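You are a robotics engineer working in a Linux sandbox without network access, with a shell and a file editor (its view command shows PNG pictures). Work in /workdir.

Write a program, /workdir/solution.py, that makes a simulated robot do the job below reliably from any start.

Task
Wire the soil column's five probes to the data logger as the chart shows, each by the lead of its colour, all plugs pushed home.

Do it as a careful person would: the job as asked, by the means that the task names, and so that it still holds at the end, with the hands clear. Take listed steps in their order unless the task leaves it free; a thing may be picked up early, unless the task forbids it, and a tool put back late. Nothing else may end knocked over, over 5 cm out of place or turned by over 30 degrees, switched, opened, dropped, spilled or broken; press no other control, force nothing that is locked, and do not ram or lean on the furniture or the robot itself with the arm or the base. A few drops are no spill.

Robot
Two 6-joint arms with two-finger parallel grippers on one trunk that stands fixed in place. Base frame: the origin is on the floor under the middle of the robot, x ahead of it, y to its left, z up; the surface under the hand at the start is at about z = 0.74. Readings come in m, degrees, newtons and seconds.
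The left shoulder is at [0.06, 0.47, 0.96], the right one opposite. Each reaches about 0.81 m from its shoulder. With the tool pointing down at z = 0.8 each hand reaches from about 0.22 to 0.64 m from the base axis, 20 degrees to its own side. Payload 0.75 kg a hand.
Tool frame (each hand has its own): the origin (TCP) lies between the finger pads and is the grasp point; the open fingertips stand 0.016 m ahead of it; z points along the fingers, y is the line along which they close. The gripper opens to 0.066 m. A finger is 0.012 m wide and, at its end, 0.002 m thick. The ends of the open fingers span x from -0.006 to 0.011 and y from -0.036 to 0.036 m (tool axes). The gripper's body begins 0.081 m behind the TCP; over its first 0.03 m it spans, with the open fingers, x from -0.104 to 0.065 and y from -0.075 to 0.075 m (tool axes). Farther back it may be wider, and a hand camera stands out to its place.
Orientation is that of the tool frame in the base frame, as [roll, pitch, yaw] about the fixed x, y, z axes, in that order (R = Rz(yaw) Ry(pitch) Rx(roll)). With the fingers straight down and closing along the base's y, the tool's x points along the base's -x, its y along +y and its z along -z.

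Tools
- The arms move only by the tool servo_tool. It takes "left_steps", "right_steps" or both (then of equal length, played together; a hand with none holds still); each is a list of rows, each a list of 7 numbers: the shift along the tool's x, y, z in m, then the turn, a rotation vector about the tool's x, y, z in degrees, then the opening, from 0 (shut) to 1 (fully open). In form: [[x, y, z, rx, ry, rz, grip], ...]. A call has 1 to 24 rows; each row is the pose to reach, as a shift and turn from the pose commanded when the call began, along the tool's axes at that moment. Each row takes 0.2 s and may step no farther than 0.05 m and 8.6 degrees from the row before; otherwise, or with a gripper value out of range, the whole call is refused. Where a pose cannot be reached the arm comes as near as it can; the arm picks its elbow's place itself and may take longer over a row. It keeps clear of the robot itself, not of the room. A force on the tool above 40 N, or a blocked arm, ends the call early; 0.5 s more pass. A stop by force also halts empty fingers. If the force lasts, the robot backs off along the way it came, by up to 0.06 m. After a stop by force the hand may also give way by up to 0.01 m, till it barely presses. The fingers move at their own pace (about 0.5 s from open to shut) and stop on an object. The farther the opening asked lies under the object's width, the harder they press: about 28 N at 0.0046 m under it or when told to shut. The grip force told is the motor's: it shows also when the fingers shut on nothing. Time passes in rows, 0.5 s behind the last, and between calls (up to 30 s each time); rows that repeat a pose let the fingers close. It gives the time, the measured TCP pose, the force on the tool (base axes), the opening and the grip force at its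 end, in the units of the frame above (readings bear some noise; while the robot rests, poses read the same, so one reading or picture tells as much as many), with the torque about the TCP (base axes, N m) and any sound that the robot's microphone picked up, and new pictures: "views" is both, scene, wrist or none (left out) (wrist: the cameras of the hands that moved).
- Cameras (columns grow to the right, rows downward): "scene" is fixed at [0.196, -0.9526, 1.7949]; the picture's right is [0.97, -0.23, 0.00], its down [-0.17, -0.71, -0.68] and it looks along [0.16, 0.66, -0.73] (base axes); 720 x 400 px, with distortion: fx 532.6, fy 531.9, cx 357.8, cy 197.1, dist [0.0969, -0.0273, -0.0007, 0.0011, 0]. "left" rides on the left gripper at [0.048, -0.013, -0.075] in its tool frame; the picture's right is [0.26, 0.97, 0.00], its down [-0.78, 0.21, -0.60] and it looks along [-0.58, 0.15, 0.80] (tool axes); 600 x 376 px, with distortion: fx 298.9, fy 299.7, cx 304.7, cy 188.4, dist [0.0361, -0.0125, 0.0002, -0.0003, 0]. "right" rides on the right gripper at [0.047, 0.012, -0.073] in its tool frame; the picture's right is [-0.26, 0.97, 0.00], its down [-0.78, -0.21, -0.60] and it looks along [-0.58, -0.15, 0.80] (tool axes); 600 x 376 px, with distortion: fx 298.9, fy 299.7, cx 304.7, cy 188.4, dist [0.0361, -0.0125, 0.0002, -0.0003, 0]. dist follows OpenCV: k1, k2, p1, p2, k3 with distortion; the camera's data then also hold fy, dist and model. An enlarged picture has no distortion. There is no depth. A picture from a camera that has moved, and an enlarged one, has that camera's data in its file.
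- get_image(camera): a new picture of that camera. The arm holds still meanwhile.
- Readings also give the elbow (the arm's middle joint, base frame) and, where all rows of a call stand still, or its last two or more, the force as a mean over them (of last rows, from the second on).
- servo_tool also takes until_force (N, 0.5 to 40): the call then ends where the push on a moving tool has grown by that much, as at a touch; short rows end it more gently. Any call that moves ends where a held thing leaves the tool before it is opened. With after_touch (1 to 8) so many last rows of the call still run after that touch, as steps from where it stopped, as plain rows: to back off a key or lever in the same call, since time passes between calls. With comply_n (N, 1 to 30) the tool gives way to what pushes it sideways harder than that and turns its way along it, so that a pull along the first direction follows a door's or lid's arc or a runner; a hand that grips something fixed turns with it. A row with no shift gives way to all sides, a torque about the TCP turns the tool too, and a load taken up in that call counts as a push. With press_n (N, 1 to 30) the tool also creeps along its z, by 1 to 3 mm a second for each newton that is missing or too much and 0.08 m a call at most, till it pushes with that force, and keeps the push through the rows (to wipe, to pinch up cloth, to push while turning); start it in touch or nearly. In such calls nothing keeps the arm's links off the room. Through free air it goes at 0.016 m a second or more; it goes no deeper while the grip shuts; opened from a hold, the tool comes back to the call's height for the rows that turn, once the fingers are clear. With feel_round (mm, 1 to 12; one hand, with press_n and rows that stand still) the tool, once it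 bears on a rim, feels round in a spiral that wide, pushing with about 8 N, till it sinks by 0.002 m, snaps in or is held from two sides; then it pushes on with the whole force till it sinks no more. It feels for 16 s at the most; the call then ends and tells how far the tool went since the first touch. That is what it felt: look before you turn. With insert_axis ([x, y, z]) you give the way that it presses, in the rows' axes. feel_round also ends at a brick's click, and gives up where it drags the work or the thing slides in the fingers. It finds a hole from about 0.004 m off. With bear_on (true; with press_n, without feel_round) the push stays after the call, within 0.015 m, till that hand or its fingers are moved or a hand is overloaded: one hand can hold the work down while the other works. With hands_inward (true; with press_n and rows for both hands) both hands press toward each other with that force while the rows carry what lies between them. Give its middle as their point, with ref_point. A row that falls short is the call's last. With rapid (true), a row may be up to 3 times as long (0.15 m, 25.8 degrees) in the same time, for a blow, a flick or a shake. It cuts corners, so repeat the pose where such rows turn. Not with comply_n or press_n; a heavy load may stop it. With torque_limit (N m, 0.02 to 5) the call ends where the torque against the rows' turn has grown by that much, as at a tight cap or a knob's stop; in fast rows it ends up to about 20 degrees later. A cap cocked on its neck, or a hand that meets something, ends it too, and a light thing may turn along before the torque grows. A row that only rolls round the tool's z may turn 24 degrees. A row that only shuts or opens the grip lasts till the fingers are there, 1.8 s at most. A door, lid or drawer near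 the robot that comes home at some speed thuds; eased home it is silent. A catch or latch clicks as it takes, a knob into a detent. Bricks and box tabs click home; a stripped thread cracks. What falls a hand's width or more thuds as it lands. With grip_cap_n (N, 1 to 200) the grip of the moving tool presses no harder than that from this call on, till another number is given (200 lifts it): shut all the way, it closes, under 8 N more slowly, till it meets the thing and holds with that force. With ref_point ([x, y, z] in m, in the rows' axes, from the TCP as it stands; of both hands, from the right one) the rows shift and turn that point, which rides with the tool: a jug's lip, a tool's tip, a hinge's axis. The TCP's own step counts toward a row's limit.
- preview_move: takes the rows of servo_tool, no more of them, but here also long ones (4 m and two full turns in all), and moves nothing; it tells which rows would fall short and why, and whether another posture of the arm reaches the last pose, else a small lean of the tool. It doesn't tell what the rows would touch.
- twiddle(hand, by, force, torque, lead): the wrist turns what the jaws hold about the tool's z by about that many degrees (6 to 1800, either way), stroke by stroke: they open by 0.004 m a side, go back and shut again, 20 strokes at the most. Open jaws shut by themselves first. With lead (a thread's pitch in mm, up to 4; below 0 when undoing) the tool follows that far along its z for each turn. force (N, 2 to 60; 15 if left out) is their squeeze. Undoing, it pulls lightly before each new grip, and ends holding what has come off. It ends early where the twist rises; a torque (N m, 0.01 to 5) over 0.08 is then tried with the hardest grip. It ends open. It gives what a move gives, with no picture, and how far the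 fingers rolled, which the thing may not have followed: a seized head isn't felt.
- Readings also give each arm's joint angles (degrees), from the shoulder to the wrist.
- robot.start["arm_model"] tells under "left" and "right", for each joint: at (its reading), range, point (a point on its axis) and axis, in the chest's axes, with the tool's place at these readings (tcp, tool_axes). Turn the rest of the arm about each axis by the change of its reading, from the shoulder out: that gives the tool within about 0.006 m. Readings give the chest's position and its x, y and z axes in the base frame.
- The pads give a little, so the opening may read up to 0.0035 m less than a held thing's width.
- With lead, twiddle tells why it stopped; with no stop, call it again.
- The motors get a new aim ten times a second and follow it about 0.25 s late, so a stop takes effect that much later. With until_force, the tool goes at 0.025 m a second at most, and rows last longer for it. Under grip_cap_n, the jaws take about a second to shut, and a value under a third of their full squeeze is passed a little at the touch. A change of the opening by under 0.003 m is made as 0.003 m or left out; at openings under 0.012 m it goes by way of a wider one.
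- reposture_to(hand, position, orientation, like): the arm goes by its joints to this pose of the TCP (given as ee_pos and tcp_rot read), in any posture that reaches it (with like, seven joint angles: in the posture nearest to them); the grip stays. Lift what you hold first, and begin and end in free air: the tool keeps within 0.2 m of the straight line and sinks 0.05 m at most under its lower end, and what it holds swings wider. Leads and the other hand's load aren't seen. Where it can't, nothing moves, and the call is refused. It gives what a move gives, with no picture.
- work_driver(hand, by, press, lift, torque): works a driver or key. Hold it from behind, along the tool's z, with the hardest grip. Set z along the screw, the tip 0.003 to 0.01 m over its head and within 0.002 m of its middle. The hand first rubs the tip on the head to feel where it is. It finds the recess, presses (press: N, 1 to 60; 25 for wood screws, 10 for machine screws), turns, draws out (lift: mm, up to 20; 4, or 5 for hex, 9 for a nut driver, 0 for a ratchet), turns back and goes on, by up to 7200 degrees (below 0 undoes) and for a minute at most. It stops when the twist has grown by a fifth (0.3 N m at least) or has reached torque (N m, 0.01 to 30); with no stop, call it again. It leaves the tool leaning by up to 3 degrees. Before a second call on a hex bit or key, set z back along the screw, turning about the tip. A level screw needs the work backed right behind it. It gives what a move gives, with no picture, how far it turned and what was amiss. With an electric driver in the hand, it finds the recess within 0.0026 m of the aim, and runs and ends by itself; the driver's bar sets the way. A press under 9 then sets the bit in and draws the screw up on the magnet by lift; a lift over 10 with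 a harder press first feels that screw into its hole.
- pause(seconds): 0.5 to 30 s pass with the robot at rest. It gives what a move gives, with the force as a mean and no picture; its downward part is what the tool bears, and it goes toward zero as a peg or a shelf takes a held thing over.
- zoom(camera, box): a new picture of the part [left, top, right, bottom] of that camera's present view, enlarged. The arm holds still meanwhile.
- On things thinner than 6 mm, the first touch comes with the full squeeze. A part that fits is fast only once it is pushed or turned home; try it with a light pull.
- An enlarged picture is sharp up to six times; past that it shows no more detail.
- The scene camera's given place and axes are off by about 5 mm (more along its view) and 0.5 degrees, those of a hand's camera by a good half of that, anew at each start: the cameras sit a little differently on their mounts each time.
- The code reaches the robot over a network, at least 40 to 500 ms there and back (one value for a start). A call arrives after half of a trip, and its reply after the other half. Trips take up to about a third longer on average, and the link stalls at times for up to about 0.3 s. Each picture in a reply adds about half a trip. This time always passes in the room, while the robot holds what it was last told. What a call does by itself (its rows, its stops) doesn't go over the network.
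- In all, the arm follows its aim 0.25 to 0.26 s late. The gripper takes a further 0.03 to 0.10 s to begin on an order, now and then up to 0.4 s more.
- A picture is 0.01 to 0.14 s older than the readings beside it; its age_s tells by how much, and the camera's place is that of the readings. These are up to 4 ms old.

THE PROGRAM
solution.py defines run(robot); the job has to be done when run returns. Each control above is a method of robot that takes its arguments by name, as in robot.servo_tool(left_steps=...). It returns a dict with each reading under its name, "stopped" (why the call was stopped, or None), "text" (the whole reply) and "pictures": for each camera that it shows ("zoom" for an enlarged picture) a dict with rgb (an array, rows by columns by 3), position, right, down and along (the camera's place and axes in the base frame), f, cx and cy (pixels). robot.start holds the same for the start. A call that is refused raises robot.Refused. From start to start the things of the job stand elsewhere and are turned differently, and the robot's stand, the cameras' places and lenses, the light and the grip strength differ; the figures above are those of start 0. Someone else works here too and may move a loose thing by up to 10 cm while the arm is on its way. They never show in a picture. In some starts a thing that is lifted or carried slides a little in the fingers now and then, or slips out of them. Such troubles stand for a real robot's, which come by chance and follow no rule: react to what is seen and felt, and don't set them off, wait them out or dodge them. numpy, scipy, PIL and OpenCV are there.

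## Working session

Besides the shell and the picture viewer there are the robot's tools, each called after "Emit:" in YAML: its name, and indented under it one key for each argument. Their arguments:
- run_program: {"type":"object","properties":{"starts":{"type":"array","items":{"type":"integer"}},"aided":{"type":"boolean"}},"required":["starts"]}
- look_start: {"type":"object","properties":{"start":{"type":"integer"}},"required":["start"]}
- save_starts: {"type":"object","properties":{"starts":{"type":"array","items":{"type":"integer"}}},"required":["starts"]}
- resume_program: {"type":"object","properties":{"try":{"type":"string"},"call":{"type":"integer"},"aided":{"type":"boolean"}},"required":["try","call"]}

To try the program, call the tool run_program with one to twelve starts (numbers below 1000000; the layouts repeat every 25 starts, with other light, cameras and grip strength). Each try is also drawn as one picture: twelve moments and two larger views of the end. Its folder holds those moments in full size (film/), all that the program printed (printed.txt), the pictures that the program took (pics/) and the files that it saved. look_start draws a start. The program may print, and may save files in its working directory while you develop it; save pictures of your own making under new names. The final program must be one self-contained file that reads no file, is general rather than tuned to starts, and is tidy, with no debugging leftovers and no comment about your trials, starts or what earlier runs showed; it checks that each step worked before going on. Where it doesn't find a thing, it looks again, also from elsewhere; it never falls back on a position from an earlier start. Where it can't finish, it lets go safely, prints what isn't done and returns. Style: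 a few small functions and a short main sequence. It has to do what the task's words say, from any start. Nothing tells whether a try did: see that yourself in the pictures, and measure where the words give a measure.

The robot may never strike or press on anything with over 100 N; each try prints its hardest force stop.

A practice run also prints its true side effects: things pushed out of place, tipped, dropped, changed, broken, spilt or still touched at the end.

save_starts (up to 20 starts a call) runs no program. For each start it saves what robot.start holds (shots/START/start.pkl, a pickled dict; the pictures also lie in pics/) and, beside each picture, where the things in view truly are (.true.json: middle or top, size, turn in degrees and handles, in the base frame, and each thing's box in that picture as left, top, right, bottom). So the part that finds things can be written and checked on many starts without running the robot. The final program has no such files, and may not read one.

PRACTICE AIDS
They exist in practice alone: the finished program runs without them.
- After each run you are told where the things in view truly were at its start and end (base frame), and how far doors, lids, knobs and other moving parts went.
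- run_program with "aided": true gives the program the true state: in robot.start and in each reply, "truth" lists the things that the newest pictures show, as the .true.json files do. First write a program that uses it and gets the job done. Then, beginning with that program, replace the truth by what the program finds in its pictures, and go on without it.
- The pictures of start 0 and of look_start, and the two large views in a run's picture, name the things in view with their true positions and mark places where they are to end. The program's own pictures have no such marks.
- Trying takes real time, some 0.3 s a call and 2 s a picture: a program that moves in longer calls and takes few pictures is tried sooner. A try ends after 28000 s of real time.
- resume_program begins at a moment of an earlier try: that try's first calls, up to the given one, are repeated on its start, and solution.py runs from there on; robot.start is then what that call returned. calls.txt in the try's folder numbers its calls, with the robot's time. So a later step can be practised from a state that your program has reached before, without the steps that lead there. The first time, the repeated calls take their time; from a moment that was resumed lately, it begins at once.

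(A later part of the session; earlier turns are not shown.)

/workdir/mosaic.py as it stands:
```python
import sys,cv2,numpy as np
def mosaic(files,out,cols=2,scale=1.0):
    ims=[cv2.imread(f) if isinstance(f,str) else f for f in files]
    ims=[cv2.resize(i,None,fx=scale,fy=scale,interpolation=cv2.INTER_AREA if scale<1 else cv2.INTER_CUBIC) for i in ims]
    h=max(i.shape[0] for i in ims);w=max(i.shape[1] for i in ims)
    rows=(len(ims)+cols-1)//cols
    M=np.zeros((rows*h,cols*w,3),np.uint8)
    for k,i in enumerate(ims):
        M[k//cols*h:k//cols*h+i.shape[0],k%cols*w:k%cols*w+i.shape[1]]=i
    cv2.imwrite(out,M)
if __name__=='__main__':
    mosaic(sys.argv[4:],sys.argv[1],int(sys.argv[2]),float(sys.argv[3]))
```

Emit:
run_program:
  starts: [1,8,10,11,19,21]
  aided: true

```text
start 1: the program ran to its end; ended at 66 s after 29 calls; force stops 0; side effects: none; picture: runs/014_start1/film.png
truly, at the start (base frame, m): red lead middle [0.359, -0.072, 0.743]; red plug middle [0.363, 0.293, 0.747], turned 8.0 degrees; red plug middle [0.354, -0.437, 0.747], turned 0.0 degrees; yellow lead middle [0.49, -0.043, 0.743]; yellow plug middle [0.482, 0.322, 0.747], turned 3.0 degrees; yellow plug middle [0.498, -0.408, 0.747], turned 169.0 degrees; green lead middle [0.284, 0.061, 0.743]; green plug middle [0.286, 0.426, 0.747], turned 179.0 degrees; green plug middle [0.284, -0.304, 0.747], turned 172.0 degrees; blue lead middle [0.431, -0.082, 0.743]; blue plug middle [0.42, 0.283, 0.747], turned 165.0 degrees; blue plug middle [0.442, -0.447, 0.747], turned -179.0 degrees; white lead middle [0.303, -0.077, 0.743]; white plug middle [0.306, 0.288, 0.747], turned 4.0 degrees; white plug middle [0.299, -0.442, 0.747], turned 179.0 degrees
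truly, at the end (base frame, m): red lead middle [0.359, -0.072, 0.743]; red plug middle [0.354, -0.437, 0.747], turned 0.0 degrees; yellow lead middle [0.49, -0.043, 0.743]; yellow plug middle [0.482, 0.322, 0.747], turned 3.0 degrees; yellow plug middle [0.498, -0.408, 0.747], turned 169.0 degrees; green lead middle [0.284, 0.061, 0.743]; green plug middle [0.286, 0.426, 0.747], turned 179.0 degrees; green plug middle [0.284, -0.304, 0.747], turned 172.0 degrees; blue lead middle [0.431, -0.082, 0.743]; blue plug middle [0.42, 0.283, 0.747], turned 165.0 degrees; blue plug middle [0.442, -0.447, 0.747], turned -179.0 degrees; white lead middle [0.303, -0.077, 0.743]; white plug middle [0.306, 0.288, 0.747], turned 4.0 degrees; white plug middle [0.299, -0.442, 0.747], turned 179.0 degrees

start 8: the program ran to its end; ended at 68 s after 30 calls; force stops 0; side effects: none; picture: runs/014_start8/film.png
truly, at the start (base frame, m): red lead middle [0.341, -0.076, 0.743]; red plug middle [0.33, 0.286, 0.747], turned -178.0 degrees; red plug middle [0.372, -0.438, 0.747], turned 2.0 degrees; yellow lead middle [0.521, -0.027, 0.743]; yellow plug middle [0.549, 0.337, 0.747], turned -3.0 degrees; yellow plug middle [0.493, -0.39, 0.747], turned 151.0 degrees; green lead middle [0.427, -0.011, 0.743]; green plug middle [0.433, 0.354, 0.747], turned 179.0 degrees; green plug middle [0.423, -0.376, 0.747], turned 173.0 degrees; blue lead middle [0.565, 0.049, 0.743]; blue plug middle [0.568, 0.414, 0.747], turned 127.0 degrees; blue plug middle [0.561, -0.316, 0.747], turned 179.0 degrees; white lead middle [0.361, 0.064, 0.743]; white plug middle [0.362, 0.421, 0.747], turned -6.0 degrees; white plug middle [0.33, -0.296, 0.747], turned -175.0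 degrees
truly, at the end (base frame, m): red lead middle [0.341, -0.076, 0.743]; red plug middle [0.33, 0.286, 0.747], turned -178.0 degrees; red plug middle [0.372, -0.438, 0.747], turned 2.0 degrees; yellow lead middle [0.521, -0.027, 0.743]; yellow plug middle [0.549, 0.337, 0.747], turned -3.0 degrees; yellow plug middle [0.493, -0.39, 0.747], turned 151.0 degrees; green lead middle [0.427, -0.011, 0.743]; green plug middle [0.433, 0.354, 0.747], turned 179.0 degrees; green plug middle [0.423, -0.376, 0.747], turned 173.0 degrees; blue lead middle [0.565, 0.049, 0.743]; blue plug middle [0.568, 0.414, 0.747], turned 127.0 degrees; blue plug middle [0.561, -0.316, 0.747], turned 179.0 degrees; white lead middle [0.361, 0.064, 0.743]; white plug middle [0.362, 0.421, 0.747], turned -6.0 degrees; white plug middle [0.33, -0.296, 0.747], turned -175.0 degrees

start 10: the program ran to its end; ended at 68 s after 29 calls; force stops 0; side effects: none; picture: runs/014_start10/film.png
truly, at the start (base frame, m): red lead middle [0.506, 0.004, 0.743]; red plug middle [0.572, 0.354, 0.747], turned 33.0 degrees; red plug middle [0.447, -0.352, 0.747], turned -6.0 degrees; yellow lead middle [0.543, 0.147, 0.743]; yellow plug middle [0.522, 0.509, 0.747], turned 5.0 degrees; yellow plug middle [0.564, -0.216, 0.747], turned 9.0 degrees; green lead middle [0.347, -0.019, 0.743]; green plug middle [0.325, 0.345, 0.747], turned -177.0 degrees; green plug middle [0.371, -0.383, 0.747], turned 178.0 degrees; blue lead middle [0.448, -0.026, 0.743]; blue plug middle [0.486, 0.337, 0.747], turned 127.0 degrees; blue plug middle [0.409, -0.389, 0.747], turned 173.0 degrees; white lead middle [0.375, 0.111, 0.743]; white plug middle [0.354, 0.476, 0.747], turned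 8.0 degrees; white plug middle [0.394, -0.253, 0.747], turned -178.0 degrees
truly, at the end (base frame, m): red lead middle [0.506, 0.004, 0.743]; red plug middle [0.572, 0.354, 0.747], turned 33.0 degrees; yellow lead middle [0.543, 0.147, 0.743]; yellow plug middle [0.522, 0.509, 0.747], turned 5.0 degrees; yellow plug middle [0.564, -0.216, 0.747], turned 9.0 degrees; green lead middle [0.347, -0.019, 0.743]; green plug middle [0.325, 0.345, 0.747], turned -177.0 degrees; green plug middle [0.371, -0.383, 0.747], turned 178.0 degrees; blue lead middle [0.448, -0.026, 0.743]; blue plug middle [0.486, 0.337, 0.747], turned 127.0 degrees; blue plug middle [0.409, -0.389, 0.747], turned 173.0 degrees; white lead middle [0.375, 0.111, 0.743]; white plug middle [0.354, 0.476, 0.747], turned 8.0 degrees; white plug middle [0.394, -0.253, 0.747], turned -178.0 degrees

start 11: the program ran to its end; ended at 36 s after 22 calls; force stops 0; side effects: none; picture: runs/014_start11/film.png
truly, at the start (base frame, m): red lead middle [0.416, -0.098, 0.744]; red plug middle [0.488, 0.245, 0.747], turned -39.0 degrees; red plug middle [0.433, -0.46, 0.747], turned -177.0 degrees; yellow lead middle [0.513, -0.084, 0.743]; yellow plug middle [0.55, 0.278, 0.747], turned -4.0 degrees; yellow plug middle [0.488, -0.445, 0.747], turned 4.0 degrees; green lead middle [0.314, -0.036, 0.743]; green plug middle [0.299, 0.329, 0.747], turned -178.0 degrees; green plug middle [0.331, -0.401, 0.747], turned 177.0 degrees; blue lead middle [0.479, 0.026, 0.743]; blue plug middle [0.439, 0.38, 0.747], turned -173.0 degrees; blue plug middle [0.552, -0.321, 0.747], turned 15.0 degrees; white lead middle [0.416, 0.006, 0.743]; white plug middle [0.37, 0.367, 0.747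], turned -174.0 degrees; white plug middle [0.456, -0.357, 0.747], turned -175.0 degrees
truly, at the end (base frame, m): red lead middle [0.416, -0.098, 0.744]; red plug middle [0.488, 0.245, 0.747], turned -39.0 degrees; red plug middle [0.433, -0.46, 0.747], turned -177.0 degrees; yellow lead middle [0.513, -0.084, 0.743]; yellow plug middle [0.55, 0.278, 0.747], turned -4.0 degrees; yellow plug middle [0.488, -0.445, 0.747], turned 4.0 degrees; green lead middle [0.314, -0.036, 0.743]; green plug middle [0.299, 0.329, 0.747], turned -178.0 degrees; green plug middle [0.331, -0.401, 0.747], turned 177.0 degrees; blue lead middle [0.479, 0.026, 0.743]; blue plug middle [0.439, 0.38, 0.747], turned -173.0 degrees; blue plug middle [0.552, -0.321, 0.747], turned 15.0 degrees; white lead middle [0.416, 0.006, 0.743]; white plug middle [0.37, 0.367, 0.747], turned -174.0 degrees; white plug middle [0.456, -0.357, 0.747], turned -175.0 degrees
Rec(robot))
    ~~~~^^^^^^^^^^^^
  File "solution.py", line 595, in main
    sockets,views=survey_sockets(arm)
                  ~~~~~~~~~~~~~~^^^^^
  File "solution.py", line 389, in survey_sockets
    row = find_row(arm, views)
  File "solution.py", line 383, in find_row
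    raise Trouble(f"the {arm.side} hand's sockets were not found")
<run_path>.Trouble: the left hand's sockets were not found

start 19: the program ran to its end; ended at 65 s after 26 calls; force stops 0; side effects: none; picture: runs/014_start19/film.png
truly, at the start (base frame, m): red lead middle [0.43, -0.018, 0.743]; red plug middle [0.404, 0.346, 0.747], turned 21.0 degrees; red plug middle [0.456, -0.382, 0.747], turned 5.0 degrees; yellow lead middle [0.53, 0.114, 0.743]; yellow plug middle [0.557, 0.476, 0.747], turned -6.0 degrees; yellow plug middle [0.497, -0.247, 0.747], turned 13.0 degrees; green lead middle [0.364, 0.165, 0.743]; green plug middle [0.396, 0.527, 0.747], turned 179.0 degrees; green plug middle [0.332, -0.198, 0.747], turned 91.0 degrees; blue lead middle [0.505, 0.175, 0.744]; blue plug middle [0.469, 0.525, 0.747], turned -167.0 degrees; blue plug middle [0.55, -0.15, 0.747], turned -26.0 degrees; white lead middle [0.369, 0.022, 0.744]; white plug middle [0.341, 0.383, 0.747], turned 5.0 degrees; white plug middle [0.373, -0.342, 0.747], turned 180.0 degrees
truly, at the end (base frame, m): red lead middle [0.43, -0.018, 0.743]; red plug middle [0.404, 0.346, 0.747], turned 21.0 degrees; red plug middle [0.456, -0.382, 0.747], turned 5.0 degrees; yellow lead middle [0.53, 0.114, 0.743]; yellow plug middle [0.557, 0.476, 0.747], turned -6.0 degrees; yellow plug middle [0.497, -0.247, 0.747], turned 13.0 degrees; green lead middle [0.364, 0.165, 0.743]; green plug middle [0.396, 0.527, 0.747], turned 179.0 degrees; blue lead middle [0.505, 0.175, 0.744]; blue plug middle [0.469, 0.525, 0.747], turned -167.0 degrees; blue plug middle [0.55, -0.15, 0.747], turned -26.0 degrees; white lead middle [0.369, 0.022, 0.744]; white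 plug middle [0.341, 0.383, 0.747], turned 5.0 degrees; white plug middle [0.373, -0.342, 0.747], turned 180.0 degrees
Traceback (most recent call last):
  File "solution.py", line 583, in run
    main(Rec(robot))
    ~~~~^^^^^^^^^^^^
  File "solution.py", line 595, in main
    sockets,views=survey_sockets(arm)
                  ~~~~~~~~~~~~~~^^^^^
  File "solution.py", line 404, in survey_sockets
    raise Trouble("the arm could not be calibrated")
<run_path>.Trouble: the arm could not be calibrated

start 21: the program ran to its end; ended at 51 s after 22 calls; force stops 0; side effects: none; picture: runs/014_start21/film.png
truly, at the start (base frame, m): red lead middle [0.449, 0.033, 0.743]; red plug middle [0.43, 0.397, 0.747], turned 11.0 degrees; red plug middle [0.467, -0.332, 0.747], turned 4.0 degrees; yellow lead middle [0.474, 0.116, 0.743]; yellow plug middle [0.477, 0.481, 0.747], turned 1.0 degrees; yellow plug middle [0.472, -0.249, 0.747], turned 163.0 degrees; green lead middle [0.29, 0.053, 0.743]; green plug middle [0.253, 0.416, 0.747], turned -174.0 degrees; green plug middle [0.329, -0.31, 0.747], turned -180.0 degrees; blue lead middle [0.4, 0.168, 0.743]; blue plug middle [0.372, 0.532, 0.747], turned 168.0 degrees; blue plug middle [0.428, -0.196, 0.747], turned -176.0 degrees; white lead middle [0.34, 0.144, 0.743]; white plug middle [0.288, 0.505, 0.747], turned 13.0 degrees; white plug middle [0.39, -0.218, 0.747], turned -173.0 degrees
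truly, at the end (base frame, m): red lead middle [0.449, 0.033, 0.743]; red plug middle [0.43, 0.397, 0.747], turned 11.0 degrees; red plug middle [0.467, -0.332, 0.747], turned 4.0 degrees; yellow lead middle [0.474, 0.116, 0.743]; yellow plug middle [0.477, 0.481, 0.747], turned 1.0 degrees; yellow plug middle [0.472, -0.249, 0.747], turned 163.0 degrees; green lead middle [0.29, 0.053, 0.743]; green plug middle [0.253, 0.416, 0.747], turned -174.0 degrees; green plug middle [0.329, -0.31, 0.747], turned -180.0 degrees; blue lead middle [0.4, 0.168, 0.743]; blue plug middle [0.372, 0.532, 0.747], turned 168.0 degrees; blue plug middle [0.428, -0.196, 0.747], turned -176.0 degrees; white lead middle [0.34, 0.144, 0.743]; white plug middle [0.288, 0.505, 0.747], turned 13.0 degrees; white plug middle [0.39, -0.218, 0.747], turned -173.0 degrees
Rec(robot))
    ~~~~^^^^^^^^^^^^
  File "solution.py", line 595, in main
    sockets,views=survey_sockets(arm)
                  ~~~~~~~~~~~~~~^^^^^
  File "solution.py", line 389, in survey_sockets
    row = find_row(arm, views)
  File "solution.py", line 383, in find_row
    raise Trouble(f"the {arm.side} hand's sockets were not found")
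<run_path>.Trouble: the left hand's sockets were not found
```

```bash
cd /workdir; ls; wc -l src/*.py; cat src/a_head.py src/b_arm.py
```

```text
arm0.py
e1.py
e2.py
e3.py
e4.py
e5.py
e6.py
e7.py
e7_head.py
e8.py
explib.py
lib.py
mosaic.py
pics
runs
shots
show.py
solution.py
src
start0
t0.py
t1.py
t10.py
t11.py
t12.py
t13.py
t14.py
t15.py
t2.py
t3.py
t4.py
t5.py
t6.py
t7.py
t8.py
t9.py
v
vis0.py
   66 src/a_head.py
  165 src/b_arm.py
  183 src/c_sockets.py
  148 src/d_plugs.py
   25 src/z_debug.py
  587 total
"""Wire the soil column's probes to the data logger, as the wall chart shows.

The left hand serves the probes and the right hand the logger.  Each hand first
calibrates itself on its row of sockets; then it takes one plug at a time from
the bench, measures it in the fingers and pushes it home.
"""
import cv2
import numpy as np
from scipy.ndimage import map_coordinates
from scipy.optimize import least_squares, linear_sum_assignment
from scipy.spatial.transform import Rotation

COLOURS = ("red", "yellow", "green", "blue", "white")
UP = np.array([0.0, 0.0, 1.0])
BENCH_Z = 0.74

# Sizes of the parts, in m.
PLUG_RADIUS = 0.007
PLUG_HALF = 0.0155               # half the length of the coloured barrel
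PIN = 0.0135
SOCKET_RADIUS = 0.006            # of the black disc
SOCKET_HEIGHT = 0.053            # above the bench
SOCKET_PITCH = {"left": 0.070, "right": 0.045}
ROW_Y = {"left": 0.22, "right": -0.15}      # where each hand begins to look for its sockets

# The robot.
JOINTS = [0, 1, 3, 4, 5, 6]
PLAY = np.radians([0.15, 0.85, 0.45, 0.2, 0.33, 0.2])   # lag of each joint by friction
FULL_OPENING = 0.066
FINGERTIP = 0.016
FINGER_CORNERS = np.array([[0.007, -0.0335, FINGERTIP], [0.007, 0.0335, FINGERTIP]])


class Trouble(Exception):
    """A step did not work."""


# ---------------------------------------------------------------- geometry

def rot(vector):
    return cv2.Rodrigues(np.asarray(vector, float))[0]


def rotvec(matrix):
    return Rotation.from_matrix(matrix).as_rotvec()


def unit(vector):
    return vector / np.linalg.norm(vector, axis=-1, keepdims=True)


def level(heading):
    """The level direction with this heading (degrees from the base's x)."""
    return np.array([np.cos(np.radians(heading)), np.sin(np.radians(heading)), 0.0])


def heading_of(vector):
    return np.degrees(np.arctan2(vector[1], vector[0]))


def tool_axes(heading, tilt, roll=0.0):
    """Fingers down, tilted towards the heading and then rolled about it (degrees)."""
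    heading, tilt, roll = np.radians([heading, tilt, roll])
    return rot([0, 0, heading]) @ rot([roll, 0, 0]) @ rot([0, -tilt, 0]) @ np.diag([-1.0, 1.0, -1.0])


# ---------------------------------------------------------------- arm and camera

class Arm:
    """One arm.  Poses are those of the real fingers: the readings plus the calibration."""

    def __init__(self, robot, side):
        self.robot, self.side = robot, side
        self.sign = 1 if side == "left" else -1
        model, chest = robot.start["arm_model"][side], np.array(robot.start["chest position"])
        self.axes = unit(np.array(model["axis"])[JOINTS])
        self.points = np.array(model["point"])[JOINTS] + chest
        self.zero = np.radians(model["at"])[JOINTS]
        self.limits = np.radians(model["range"])[JOINTS]
        self.tcp = np.array(model["tcp"]) + chest
        self.tcp_axes = Rotation.from_matrix(np.array(model["tool_axes"]).T).as_matrix()
        self.errors = np.zeros(12)   # joint offsets, camera's shift (tool axes) and turn (own axes)
        self.play = np.zeros(6)      # how far the command leads each joint
        self.opening = FULL_OPENING
        self.read(robot.start)

    def forward(self, joints):
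        """Place, axes and Jacobian of the TCP."""
        turn, shift, axes, points = np.eye(3), np.zeros(3), [], []
        for axis, point, angle in zip(self.axes, self.points, joints - self.zero):
            axes.append(turn @ axis)
            points.append(turn @ point + shift)
            step = rot(axis * angle)
            shift, turn = turn @ (point - step @ point) + shift, turn @ step
        place, axes = turn @ self.tcp + shift, np.array(axes)
        return place, turn @ self.tcp_axes, np.vstack([np.cross(axes, place - points).T, axes.T])

    def inverse(self, place, axes, joints):
        """The joint angles near the given ones that reach a pose, or None."""
        for _ in range(40):
            now, now_axes, jacobian = self.forward(joints)
            miss = np.r_[place - now, rotvec(axes @ now_axes.T)]
            if np.abs(miss).max() < 2e-5:
                return joints
            step = np.linalg.solve(jacobian.T @ jacobian + 1e-6 * np.eye(6), jacobian.T @ miss)
            joints = joints + step * min(1.0, 0.4 / np.abs(step).max())
        return None

    def posture(self, place, axes):
        """Readings at which the fingers have this pose, elbow up and wrist bent down, or None."""
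        joints = self.inverse(place, axes, self.zero)
        if joints is None:
            return None
        if joints[4] < 0:
            joints = joints * [1, 1, 1, 1, -1, 1] + [0, 0, 0, np.pi, 0, np.pi]
        joints = (joints - self.errors[:6] + np.pi) % (2 * np.pi) - np.pi
        return joints if self.room(joints) > 0 else None

    def room(self, joints):
        """Degrees to spare before a joint's limit, the stretched elbow or the straight wrist."""
        spare = np.degrees(np.minimum(joints - self.limits[:, 0], self.limits[:, 1] - joints))
        return min(spare.min() - 3, np.degrees(joints[2]) - 12, np.degrees(joints[4]) - 6)

    def read(self, reply):
        angles = np.radians(reply[self.side + "_joint angles"])[JOINTS]
        axes = Rotation.from_euler("xyz", reply[self.side + "_tcp_rot"], degrees=True).as_matrix()
        joints = self.inverse(np.array(reply[self.side + "_ee_pos"]), axes, angles)
        self.joints = angles if joints is None or np.abs(joints - angles).max() > 0.02 else joints
        self.force = np.array(reply[self.side + "_ft_force"])
        self.width = reply[self.side + "_width"]

    def pose(self):
        return self.forward(self.joints + self.errors[:6])[:2]

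    def rows(self, commands):
        """Rows for servo_tool that lead through these commanded joint angles."""
        origin, frame, _ = self.forward(self.joints + self.play)
        rows = []
        for command in commands:
            place, axes, _ = self.forward(command)
            row = np.r_[(place - origin) @ frame, np.degrees(rotvec(frame.T @ axes)), self.opening / FULL_OPENING]
            rows.append(row.tolist())
        return rows

    def send(self, rows, **options):
        reply = self.robot.servo_tool(**{self.side + "_steps": rows}, **options)
        self.read(reply)
        return reply

    def move(self, place, axes=None, step=0.035, **options):
        """Go to a pose by the joints, leading each by its play.  Returns the last reply."""
        goal = self.posture(np.asarray(place, float), self.pose()[1] if axes is None else axes)
        if goal is None:
            raise Trouble("the place is out of reach")
        while True:
            way = goal - self.joints
            play = np.where(np.abs(way) > 3e-4, PLAY * np.sign(way), self.play)
            speeds = np.abs([self.forward(self.joints + way * part)[2] @ way for part in (0, 0.5, 1)])
            count = int(max(np.linalg.norm(speeds[:, :3], axis=1).max() / min(step, 0.03),
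                            np.linalg.norm(speeds[:, 3:], axis=1).max() / 0.1, np.abs(way).max() / 0.15)) + 1
            commands = [self.joints + way * (k + 1) / count + play for k in range(min(count, 24))]
            reply = self.send(self.rows(commands), **options)
            self.play = np.clip(commands[-1] - self.joints, -PLAY, PLAY)
            trace(self, place, axes, reply)
            if count <= 24 or reply["stopped"] or np.abs(goal - self.joints).max() > np.abs(way).max() - 0.05:
                return reply

    def grip(self, opening):
        self.opening = opening
        return self.send(self.rows([self.joints + self.play]))

    def look(self, box=None):
        """A picture from this hand's camera; with a box, an enlarged one."""
        if box is None:
            return View(self, self.robot.get_image(camera=self.side)["pictures"][self.side])
        return View(self, self.robot.zoom(camera=self.side, box=[int(x) for x in box])["pictures"]["zoom"])

    def look_from(self, place, axes):
        return View(self, self.move(place, axes, views="wrist")["pictures"][self.side])


class View:
    """A picture from a hand's camera, with the camera's calibrated pose."""

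    def __init__(self, arm, picture):
        self.arm, self.joints, self.rgb = arm, arm.joints, np.ascontiguousarray(picture["rgb"])
        self.focal = np.array([picture["f"], picture.get("fy", picture["f"])])
        self.middle = np.array([picture["cx"], picture["cy"]])
        self.dist = np.array(picture.get("dist", np.zeros(5)), float)
        place, axes, _ = arm.forward(self.joints)
        camera = Rotation.from_matrix(np.array([picture["right"], picture["down"], picture["along"]]).T)
        self.mount = (np.array(picture["position"]) - place) @ axes, axes.T @ camera.as_matrix()
        self.update(arm.errors)

    def update(self, errors):
        self.hand = self.arm.forward(self.joints + errors[:6])[:2]
        self.place = self.hand[0] + self.hand[1] @ (self.mount[0] + errors[6:9])
        self.axes = self.hand[1] @ self.mount[1] @ rot(errors[9:])

    def project(self, points):
        x, y, depth = np.moveaxis((points - self.place) @ self.axes, -1, 0)
        depth = np.maximum(depth, 1e-3)
        x, y = x / depth, y / depth
        square = np.minimum(x * x + y * y, 2.0)
        k1, k2, p1, p2 = self.dist[:4]
        scale = 1 + k1 * square + k2 * square ** 2
        bent = [x * scale + 2 * p1 * x * y + p2 * (square + 2 * x * x),
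                y * scale + 2 * p2 * x * y + p1 * (square + 2 * y * y)]
        return np.stack(bent, -1) * self.focal + self.middle

    def rays(self, pixels):
        """Directions through these pixels, scaled to unit depth."""
        flat = (np.reshape(pixels, (-1, 1, 2)) - self.middle) / self.focal
        flat = cv2.undistortPoints(flat, np.eye(3), self.dist).reshape(-1, 2)
        return np.c_[flat, np.ones(len(flat))] @ self.axes.T

    def on_level(self, pixels, height):
        """Where the rays through these pixels meet a level plane."""
        rays = self.rays(pixels)
        return self.place + rays * (height - self.place[2]) / np.minimum(rays[:, 2:], -0.05)

    def shows(self, pixels, margin=0):
        size = np.array(self.rgb.shape[1::-1])
        return np.all((pixels >= margin) & (pixels <= size - 1 - margin), axis=-1)

    def sample(self, points):
        """The picture's colours at a grid of points in the room."""
        pixels = self.project(points).astype(np.float32)
        return cv2.remap(self.rgb, pixels, None, cv2.INTER_LINEAR)
```

```bash
cd /workdir; cat src/c_sockets.py src/z_debug.py; cat e8.py; cat lib.py show.py
```

```text
# ---------------------------------------------------------------- sockets and calibration

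def sample_at(image, pixels):
    return map_coordinates(image, [pixels[..., 1], pixels[..., 0]], order=1, mode="nearest")


def ellipse_spokes(ellipse, count=32):
    (_, _), (width, height), angle = ellipse
    turn = np.linspace(0, 2 * np.pi, count, endpoint=False)
    spokes = (width * np.cos(turn) + 1j * height * np.sin(turn)) / 2 * np.exp(1j * np.radians(angle))
    return np.c_[spokes.real, spokes.imag]


def refine_disc(value, ellipse):
    """Fit the rim of a dark blob; returns the ellipse if it is a black disc round a metal ring."""
    radii = np.linspace(0, 1.5, 31)
    for _ in range(2):
        spokes = ellipse_spokes(ellipse)
        profile = sample_at(value, ellipse[0] + spokes[:, None] * radii[:, None])
        rise = np.clip(np.diff(profile[:, 14:]), 0, None) ** 2 + 1e-6
        rim = ellipse[0] + spokes * (rise @ (radii[14:-1] + 0.025) / rise.sum(1))[:, None]
        ellipse = cv2.fitEllipse(rim.astype(np.float32))
    mean = np.median(profile, 0)
    dark, around = mean[13:17].min(), mean[26]
    clear = np.percentile(profile[:, 26], 15) > 1.5 * dark + 8
    even = np.abs(profile - mean)[:, :17].mean() < 0.13 * (around - dark)
    hollow = mean[0] < dark + 0.5 * (around - dark) and mean[5:11].max() > dark + 2
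    return ellipse if clear and even and hollow else None


def find_discs(view):
    """The sockets in a picture: rows of column, row and long diameter, in pixels."""
    value = cv2.GaussianBlur(view.rgb.max(2).astype(np.float32), (0, 0), 0.5)
    discs = []
    for limit in (35, 45, 60, 80, 105):
        contours, _ = cv2.findContours((value < limit).astype(np.uint8), cv2.RETR_LIST, cv2.CHAIN_APPROX_NONE)
        for contour in contours:
            if not 16 <= len(contour) <= 900:
                continue
            middle, size, angle = cv2.fitEllipse(contour)
            if not (min(size) > 5 and max(size) < 2.6 * min(size)):
                continue
            if abs(cv2.contourArea(contour) / (np.pi / 4 * size[0] * size[1]) - 1) > 0.08:
                continue
            if all(np.hypot(*(disc[:2] - middle)) > disc[2] / 2 for disc in discs):
                ellipse = refine_disc(value, (middle, (size[0] + 1, size[1] + 1), angle))
                if ellipse:
                    discs.append(np.array([*ellipse[0], max(ellipse[1])]))
    return np.reshape(discs, (-1, 3))


def socket_row(row, pitch):
    """The five sockets, from left to right, of a row given as middle and heading."""
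    return row[:3] + np.outer(np.arange(5) - 2, level(row[3] - 90)) * pitch


def match_discs(view, discs, sockets, reach):
    """Pairs of socket number and pixel, for the discs within reach (m) of a socket."""
    pairs = []
    for number, socket in enumerate(sockets):
        depth = (socket - view.place) @ view.axes[:, 2]
        misses = np.linalg.norm(discs[:, :2] - view.project(socket), axis=1) * depth / view.focal[0]
        if depth > 0 and len(discs) and misses.min() < reach:
            pairs.append((number, discs[misses.argmin(), :2]))
    return pairs


def guess_row(view, discs):
    """Middle and heading of a row of five sockets that shows whole in this picture, or None."""
    if len(discs) < 5:
        return None
    rays, pitch = view.rays(discs[:, :2]), SOCKET_PITCH[view.arm.side]
    best, best_miss = None, 0.004
    for first in rays:
        for last in rays:
            ends = np.array([first, last]) / -np.array([[first[2]], [last[2]]])
            if max(first[2], last[2]) > -0.05 or ends[0, 1] - ends[1, 1] < 0.05:
                continue
            drop = 4 * pitch / (ends[0, 1] - ends[1, 1])
            ends = view.place + ends * drop
            misses = np.linalg.norm(discs[:, None, :2] - view.project(np.linspace(*ends, 5)), axis=2).min(0)
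            miss = misses.max() * np.linalg.norm(ends.mean(0) - view.place) / view.focal[0]
            if miss < best_miss and abs(ends[0, 2] - BENCH_Z - SOCKET_HEIGHT) < 0.06:
                best, best_miss = np.r_[ends.mean(0), 0.0], miss
    return best


def camera_shift(views):
    """How far the camera sits from its given place, told by the corners of the open fingers."""
    brightest = np.max([view.rgb.max(2) for view in views], axis=0)
    brightest = cv2.resize(brightest, None, fx=4, fy=4, interpolation=cv2.INTER_CUBIC)
    view, shift = views[-1], np.zeros(3)
    corners = []
    for corner in FINGER_CORNERS:
        column, row = (4 * view.project(view.hand[0] + view.hand[1] @ corner)).astype(int)
        left, top = column - 160, row - 160
        patch = brightest[top:row + 200, left:column + 160]
        dark = (patch < np.mean(np.percentile(patch, [5, 80]))).astype(np.uint8)
        _, labels, stats, _ = cv2.connectedComponentsWithStats(cv2.morphologyEx(dark, cv2.MORPH_OPEN, np.ones((3, 3))))
        rows, columns = np.nonzero(labels == 1 + stats[1:, cv2.CC_STAT_AREA].argmax())
        near = corner[1] * view.mount[0][1] > 0
        reach = -rows - np.sign(corner[1]) * columns * (1.0 if near else 0.45)
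        tip = reach > reach.max() - 2
        corners.append((np.array([left + columns[tip].mean(), top + rows[tip].mean()]) + 0.5) / 4 - 0.5)
    rays = view.rays(corners) @ view.hand[1]
    depths = np.linalg.lstsq(np.c_[-rays[0], rays[1]], FINGER_CORNERS[1] - FINGER_CORNERS[0], rcond=None)[0]
    return (FINGER_CORNERS - rays * depths[:, None]).mean(0) - view.mount[0]


def adjust(arm, sightings, row, shift):
    """Fit the arm's errors and the row to the sightings; returns the row and the misses in pixels."""
    expected = np.r_[np.zeros(6), shift, np.zeros(3), row[:2], BENCH_Z + SOCKET_HEIGHT, 0]
    spread = np.r_[np.radians([0.3, 1, 1, 2, 2, 2]), [0.0005] * 3, np.radians([0.3] * 3), 0.1, 0.1, 0.002, 5]

    def misses(guess):
        sockets, result = socket_row(guess[12:], SOCKET_PITCH[arm.side]), []
        for view, pairs in sightings:
            view.update(guess[:12])
            result += [view.project(sockets[number]) - pixel for number, pixel in pairs]
        return np.ravel(result)

    fit = least_squares(lambda guess: np.r_[misses(guess) / 0.4, (guess - expected) / spread],
                        np.r_[arm.errors, row], x_scale=spread, loss="soft_l1", max_nfev=25)
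    arm.errors = fit.x[:12]
    return fit.x[12:], np.linalg.norm(misses(fit.x).reshape(-1, 2), axis=1)


def aim(view, point, pixel, distance, axes):
    """The TCP's place from which the camera, with these tool axes, shows a point at a pixel."""
    offset = view.place + unit(view.rays(pixel)[0]) * distance - view.hand[0]
    return point - axes @ (offset @ view.hand[1])


def find_row(arm, views):
    """Look about until one picture shows all five of this hand's sockets."""
    axes = tool_axes(0, 38, -12 * arm.sign)
    for x, y in ((0.38, 0.0), (0.44, 0.0), (0.38, 0.1), (0.38, -0.1), (0.44, 0.1), (0.44, -0.1), (0.33, 0.0)):
        place = np.array([x, ROW_Y[arm.side] + y, 0.92])
        for _ in range(3):
            if arm.posture(place, axes) is None:
                break
            view = arm.look_from(place, axes)
            views.append(view)
            discs = find_discs(view)
            row = guess_row(view, discs)
            if row is not None:
                return row
            if len(discs) < 2:
                break
            seen = np.median(view.on_level(discs[:, :2], BENCH_Z + SOCKET_HEIGHT), axis=0)
            place = aim(view, seen, (view.middle[0], 60), 0.26, axes)
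    raise Trouble(f"the {arm.side} hand's sockets were not found")


def survey_sockets(arm):
    """Find this hand's row of sockets and calibrate the arm on it."""
    pitch, views = SOCKET_PITCH[arm.side], []
    row = find_row(arm, views)
    sightings = [(views[-1], match_discs(views[-1], find_discs(views[-1]), socket_row(row, pitch), 0.008))]
    for heading, tilt, roll, distance, shift in SURVEY:
        axes = tool_axes(heading * arm.sign, tilt, roll * arm.sign)
        place = aim(views[-1], row[:3] + [0, shift * pitch * arm.sign, 0], (views[-1].middle[0], 65), distance, axes)
        if arm.posture(place, axes) is not None:
            views.append(arm.look_from(place, axes))
            pairs = match_discs(views[-1], find_discs(views[-1]), socket_row(row, pitch), 0.35 * pitch)
            sightings.append((views[-1], pairs))
            row, misses = adjust(arm, sightings, row, np.zeros(3))
    for view in views:
        view.update(np.zeros(12))
    row, misses = adjust(arm, sightings, row, camera_shift(views))
    say(arm.side, 'cal', np.degrees(arm.errors[:6]).round(2), (arm.errors[6:9]*1000).round(1), np.degrees(arm.errors[9:]).round(2), row, len(misses), np.percentile(misses,[50,90]).round(2), [len(p) for v,p in sightings])
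    if len(misses) < 15 or np.median(misses) > 1.5:
        raise Trouble("the arm could not be calibrated")
    for view in views:
        view.update(arm.errors)
    return [Part(place, rot([0, 0, np.radians(row[3])])) for place in socket_row(row, pitch)], views


# Heading, tilt and roll of the hand, the camera's distance, and the socket at which it aims.
SURVEY = ((0, 22, -30, 0.2, 0), (-25, 15, -25, 0.2, 0), (-30, 20, 15, 0.21, 0), (0, 2, 0, 0.21, 0.5),
          (25, 15, -10, 0.21, 0), (-10, 28, -12, 0.18, -1), (0, 25, -12, 0.18, 1))


import pickle, traceback
np.set_printoptions(precision=4, suppress=True, linewidth=200)
LOG=[]
OUT=open('out.txt','w') if __name__!='lib' else None
def say(*a): print(*a,file=OUT,flush=True)
def trace(arm,place,axes,o):
    p,R=arm.pose()
    say('  ',len(LOG)-1,arm.side[0],'to',np.asarray(place),'err',((p-place)*1000).round(1),'' if axes is None else np.degrees(rotvec(R@axes.T)).round(1),'F',arm.force,'w',arm.width,'t',o['t'],o['text'].split('t: ')[0][:260].strip())
class Rec:
    def __init__(s, robot):
        s.r=robot; s.Refused=robot.Refused; s.start=robot.start
        LOG.append(('start',{},dict(robot.start)))
    def __getattr__(s,n):
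        f=getattr(s.r,n)
        def g(**k):
            o=f(**k); LOG.append((n,k,dict(o)))
            return o
        return g
def run(robot):
    try:
        main(Rec(robot))
    except Exception:
        say(traceback.format_exc()); print(traceback.format_exc()[-400:])
    finally:
        pickle.dump(LOG,open('log.pkl','wb'))

def park(arm):
    arm.move([0.27, 0.47*arm.sign, 1.03], tool_axes(0,0))
def main(robot):
    left,right=Arm(robot,'left'),Arm(robot,'right')
    park(right)
    for arm in (left,right):
        sockets,views=survey_sockets(arm)
        if arm is left:
            c=sockets[2].middle
            point=np.array([c[0]+0.2,c[1]-0.25,0.98])
            place=np.array([0.38,max(point[1]+0.05,0.04),0.98])
            v=arm.look_from(place,tool_axes(heading_of(point-place),50))
            px=v.project(point);arm.look(np.r_[px-[120,75],px+[120,75]])
        say('scan',len(LOG))
        for y in ((0.12,0.27,0.42,0.57) if arm is left else (-0.12,-0.27,-0.42,-0.57)):
            arm.look_from([0.33,y,0.98],tool_axes(0,-25))
        pickle.dump((arm.errors,[s.middle for s in sockets]),open(arm.side+'.pkl','wb'))
        park(arm)
import pickle,json,glob,time,numpy as np
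src=''.join(open(f).read() for f in sorted(glob.glob('/workdir/src/*.py')))
exec(src)
from mosaic import mosaic
class Fake:
    def __init__(s,start): s.start=start
def views_of(run,side,errors=None):
    L=pickle.load(open(run+'/log.pkl','rb'));a=Arm(Fake(L[0][2]),side);V=[]
    if errors is not None:a.errors=errors
    for i,(n,k,o) in enumerate(L):
        if side+'_ee_pos' in o:a.read(o)
        for c,p in o.get('pictures',{}).items():
            if c==side or c=='zoom' and k['camera']==side:
                v=View(a,p);v.call=i;v.zoom=c=='zoom';v.truth=o.get('truth');v.width=a.width;V.append(v)
    return a,V
def recal(a,V):
    row=None;S=[]
    for v in V:
        if row is None: row=guess_row(v,find_discs(v))
    if row is None: return None
    for it in range(2):
        S=[(v,match_discs(v,find_discs(v),socket_row(row,SOCKET_PITCH[a.side]),0.018 if it==0 else 0.006)) for v in V]
        for v in V:v.update(np.zeros(12))
        row,m=adjust(a,S,row,camera_shift(V))
    print(a.side,np.degrees(a.errors[:6]).round(2),(a.errors[6:9]*1000).round(1),np.degrees(a.errors[9:]).round(2),row,len(m),np.percentile(m,[50,90]).round(2))
    for v in V:v.update(a.errors)
    return row
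def draw(im,v,p,col=(255,0,255),shape=BARREL):
    pts,_=outline(v,shape,p);px=v.project(p.middle+pts@p.axes.T)
    cv2.polylines(im,[(px*16).astype(np.int32)],True,col,1,cv2.LINE_AA,4)
    t=v.project(p.at(PLUG_HALF+PIN if shape is BARREL else 0));cv2.circle(im,tuple((t*16).astype(int)),40,col,1,cv2.LINE_AA,4)
import sys,pickle,cv2,numpy as np
from mosaic import mosaic
run=sys.argv[1];lo=int(sys.argv[2]);hi=int(sys.argv[3]);cols=int(sys.argv[4]) if len(sys.argv)>4 else 3;sc=float(sys.argv[5]) if len(sys.argv)>5 else 1
L=pickle.load(open(run+'/log.pkl','rb'));ims=[]
for i,(n,k,o) in enumerate(L):
    if lo<=i<=hi:
        for c,p in o.get('pictures',{}).items():
            im=np.ascontiguousarray(p['rgb'][...,::-1]);cv2.putText(im,'%d %s'%(i,c),(5,25),0,0.8,(0,255,255),2);ims.append(im)
mosaic(ims,'v/a.png',cols,sc)
```

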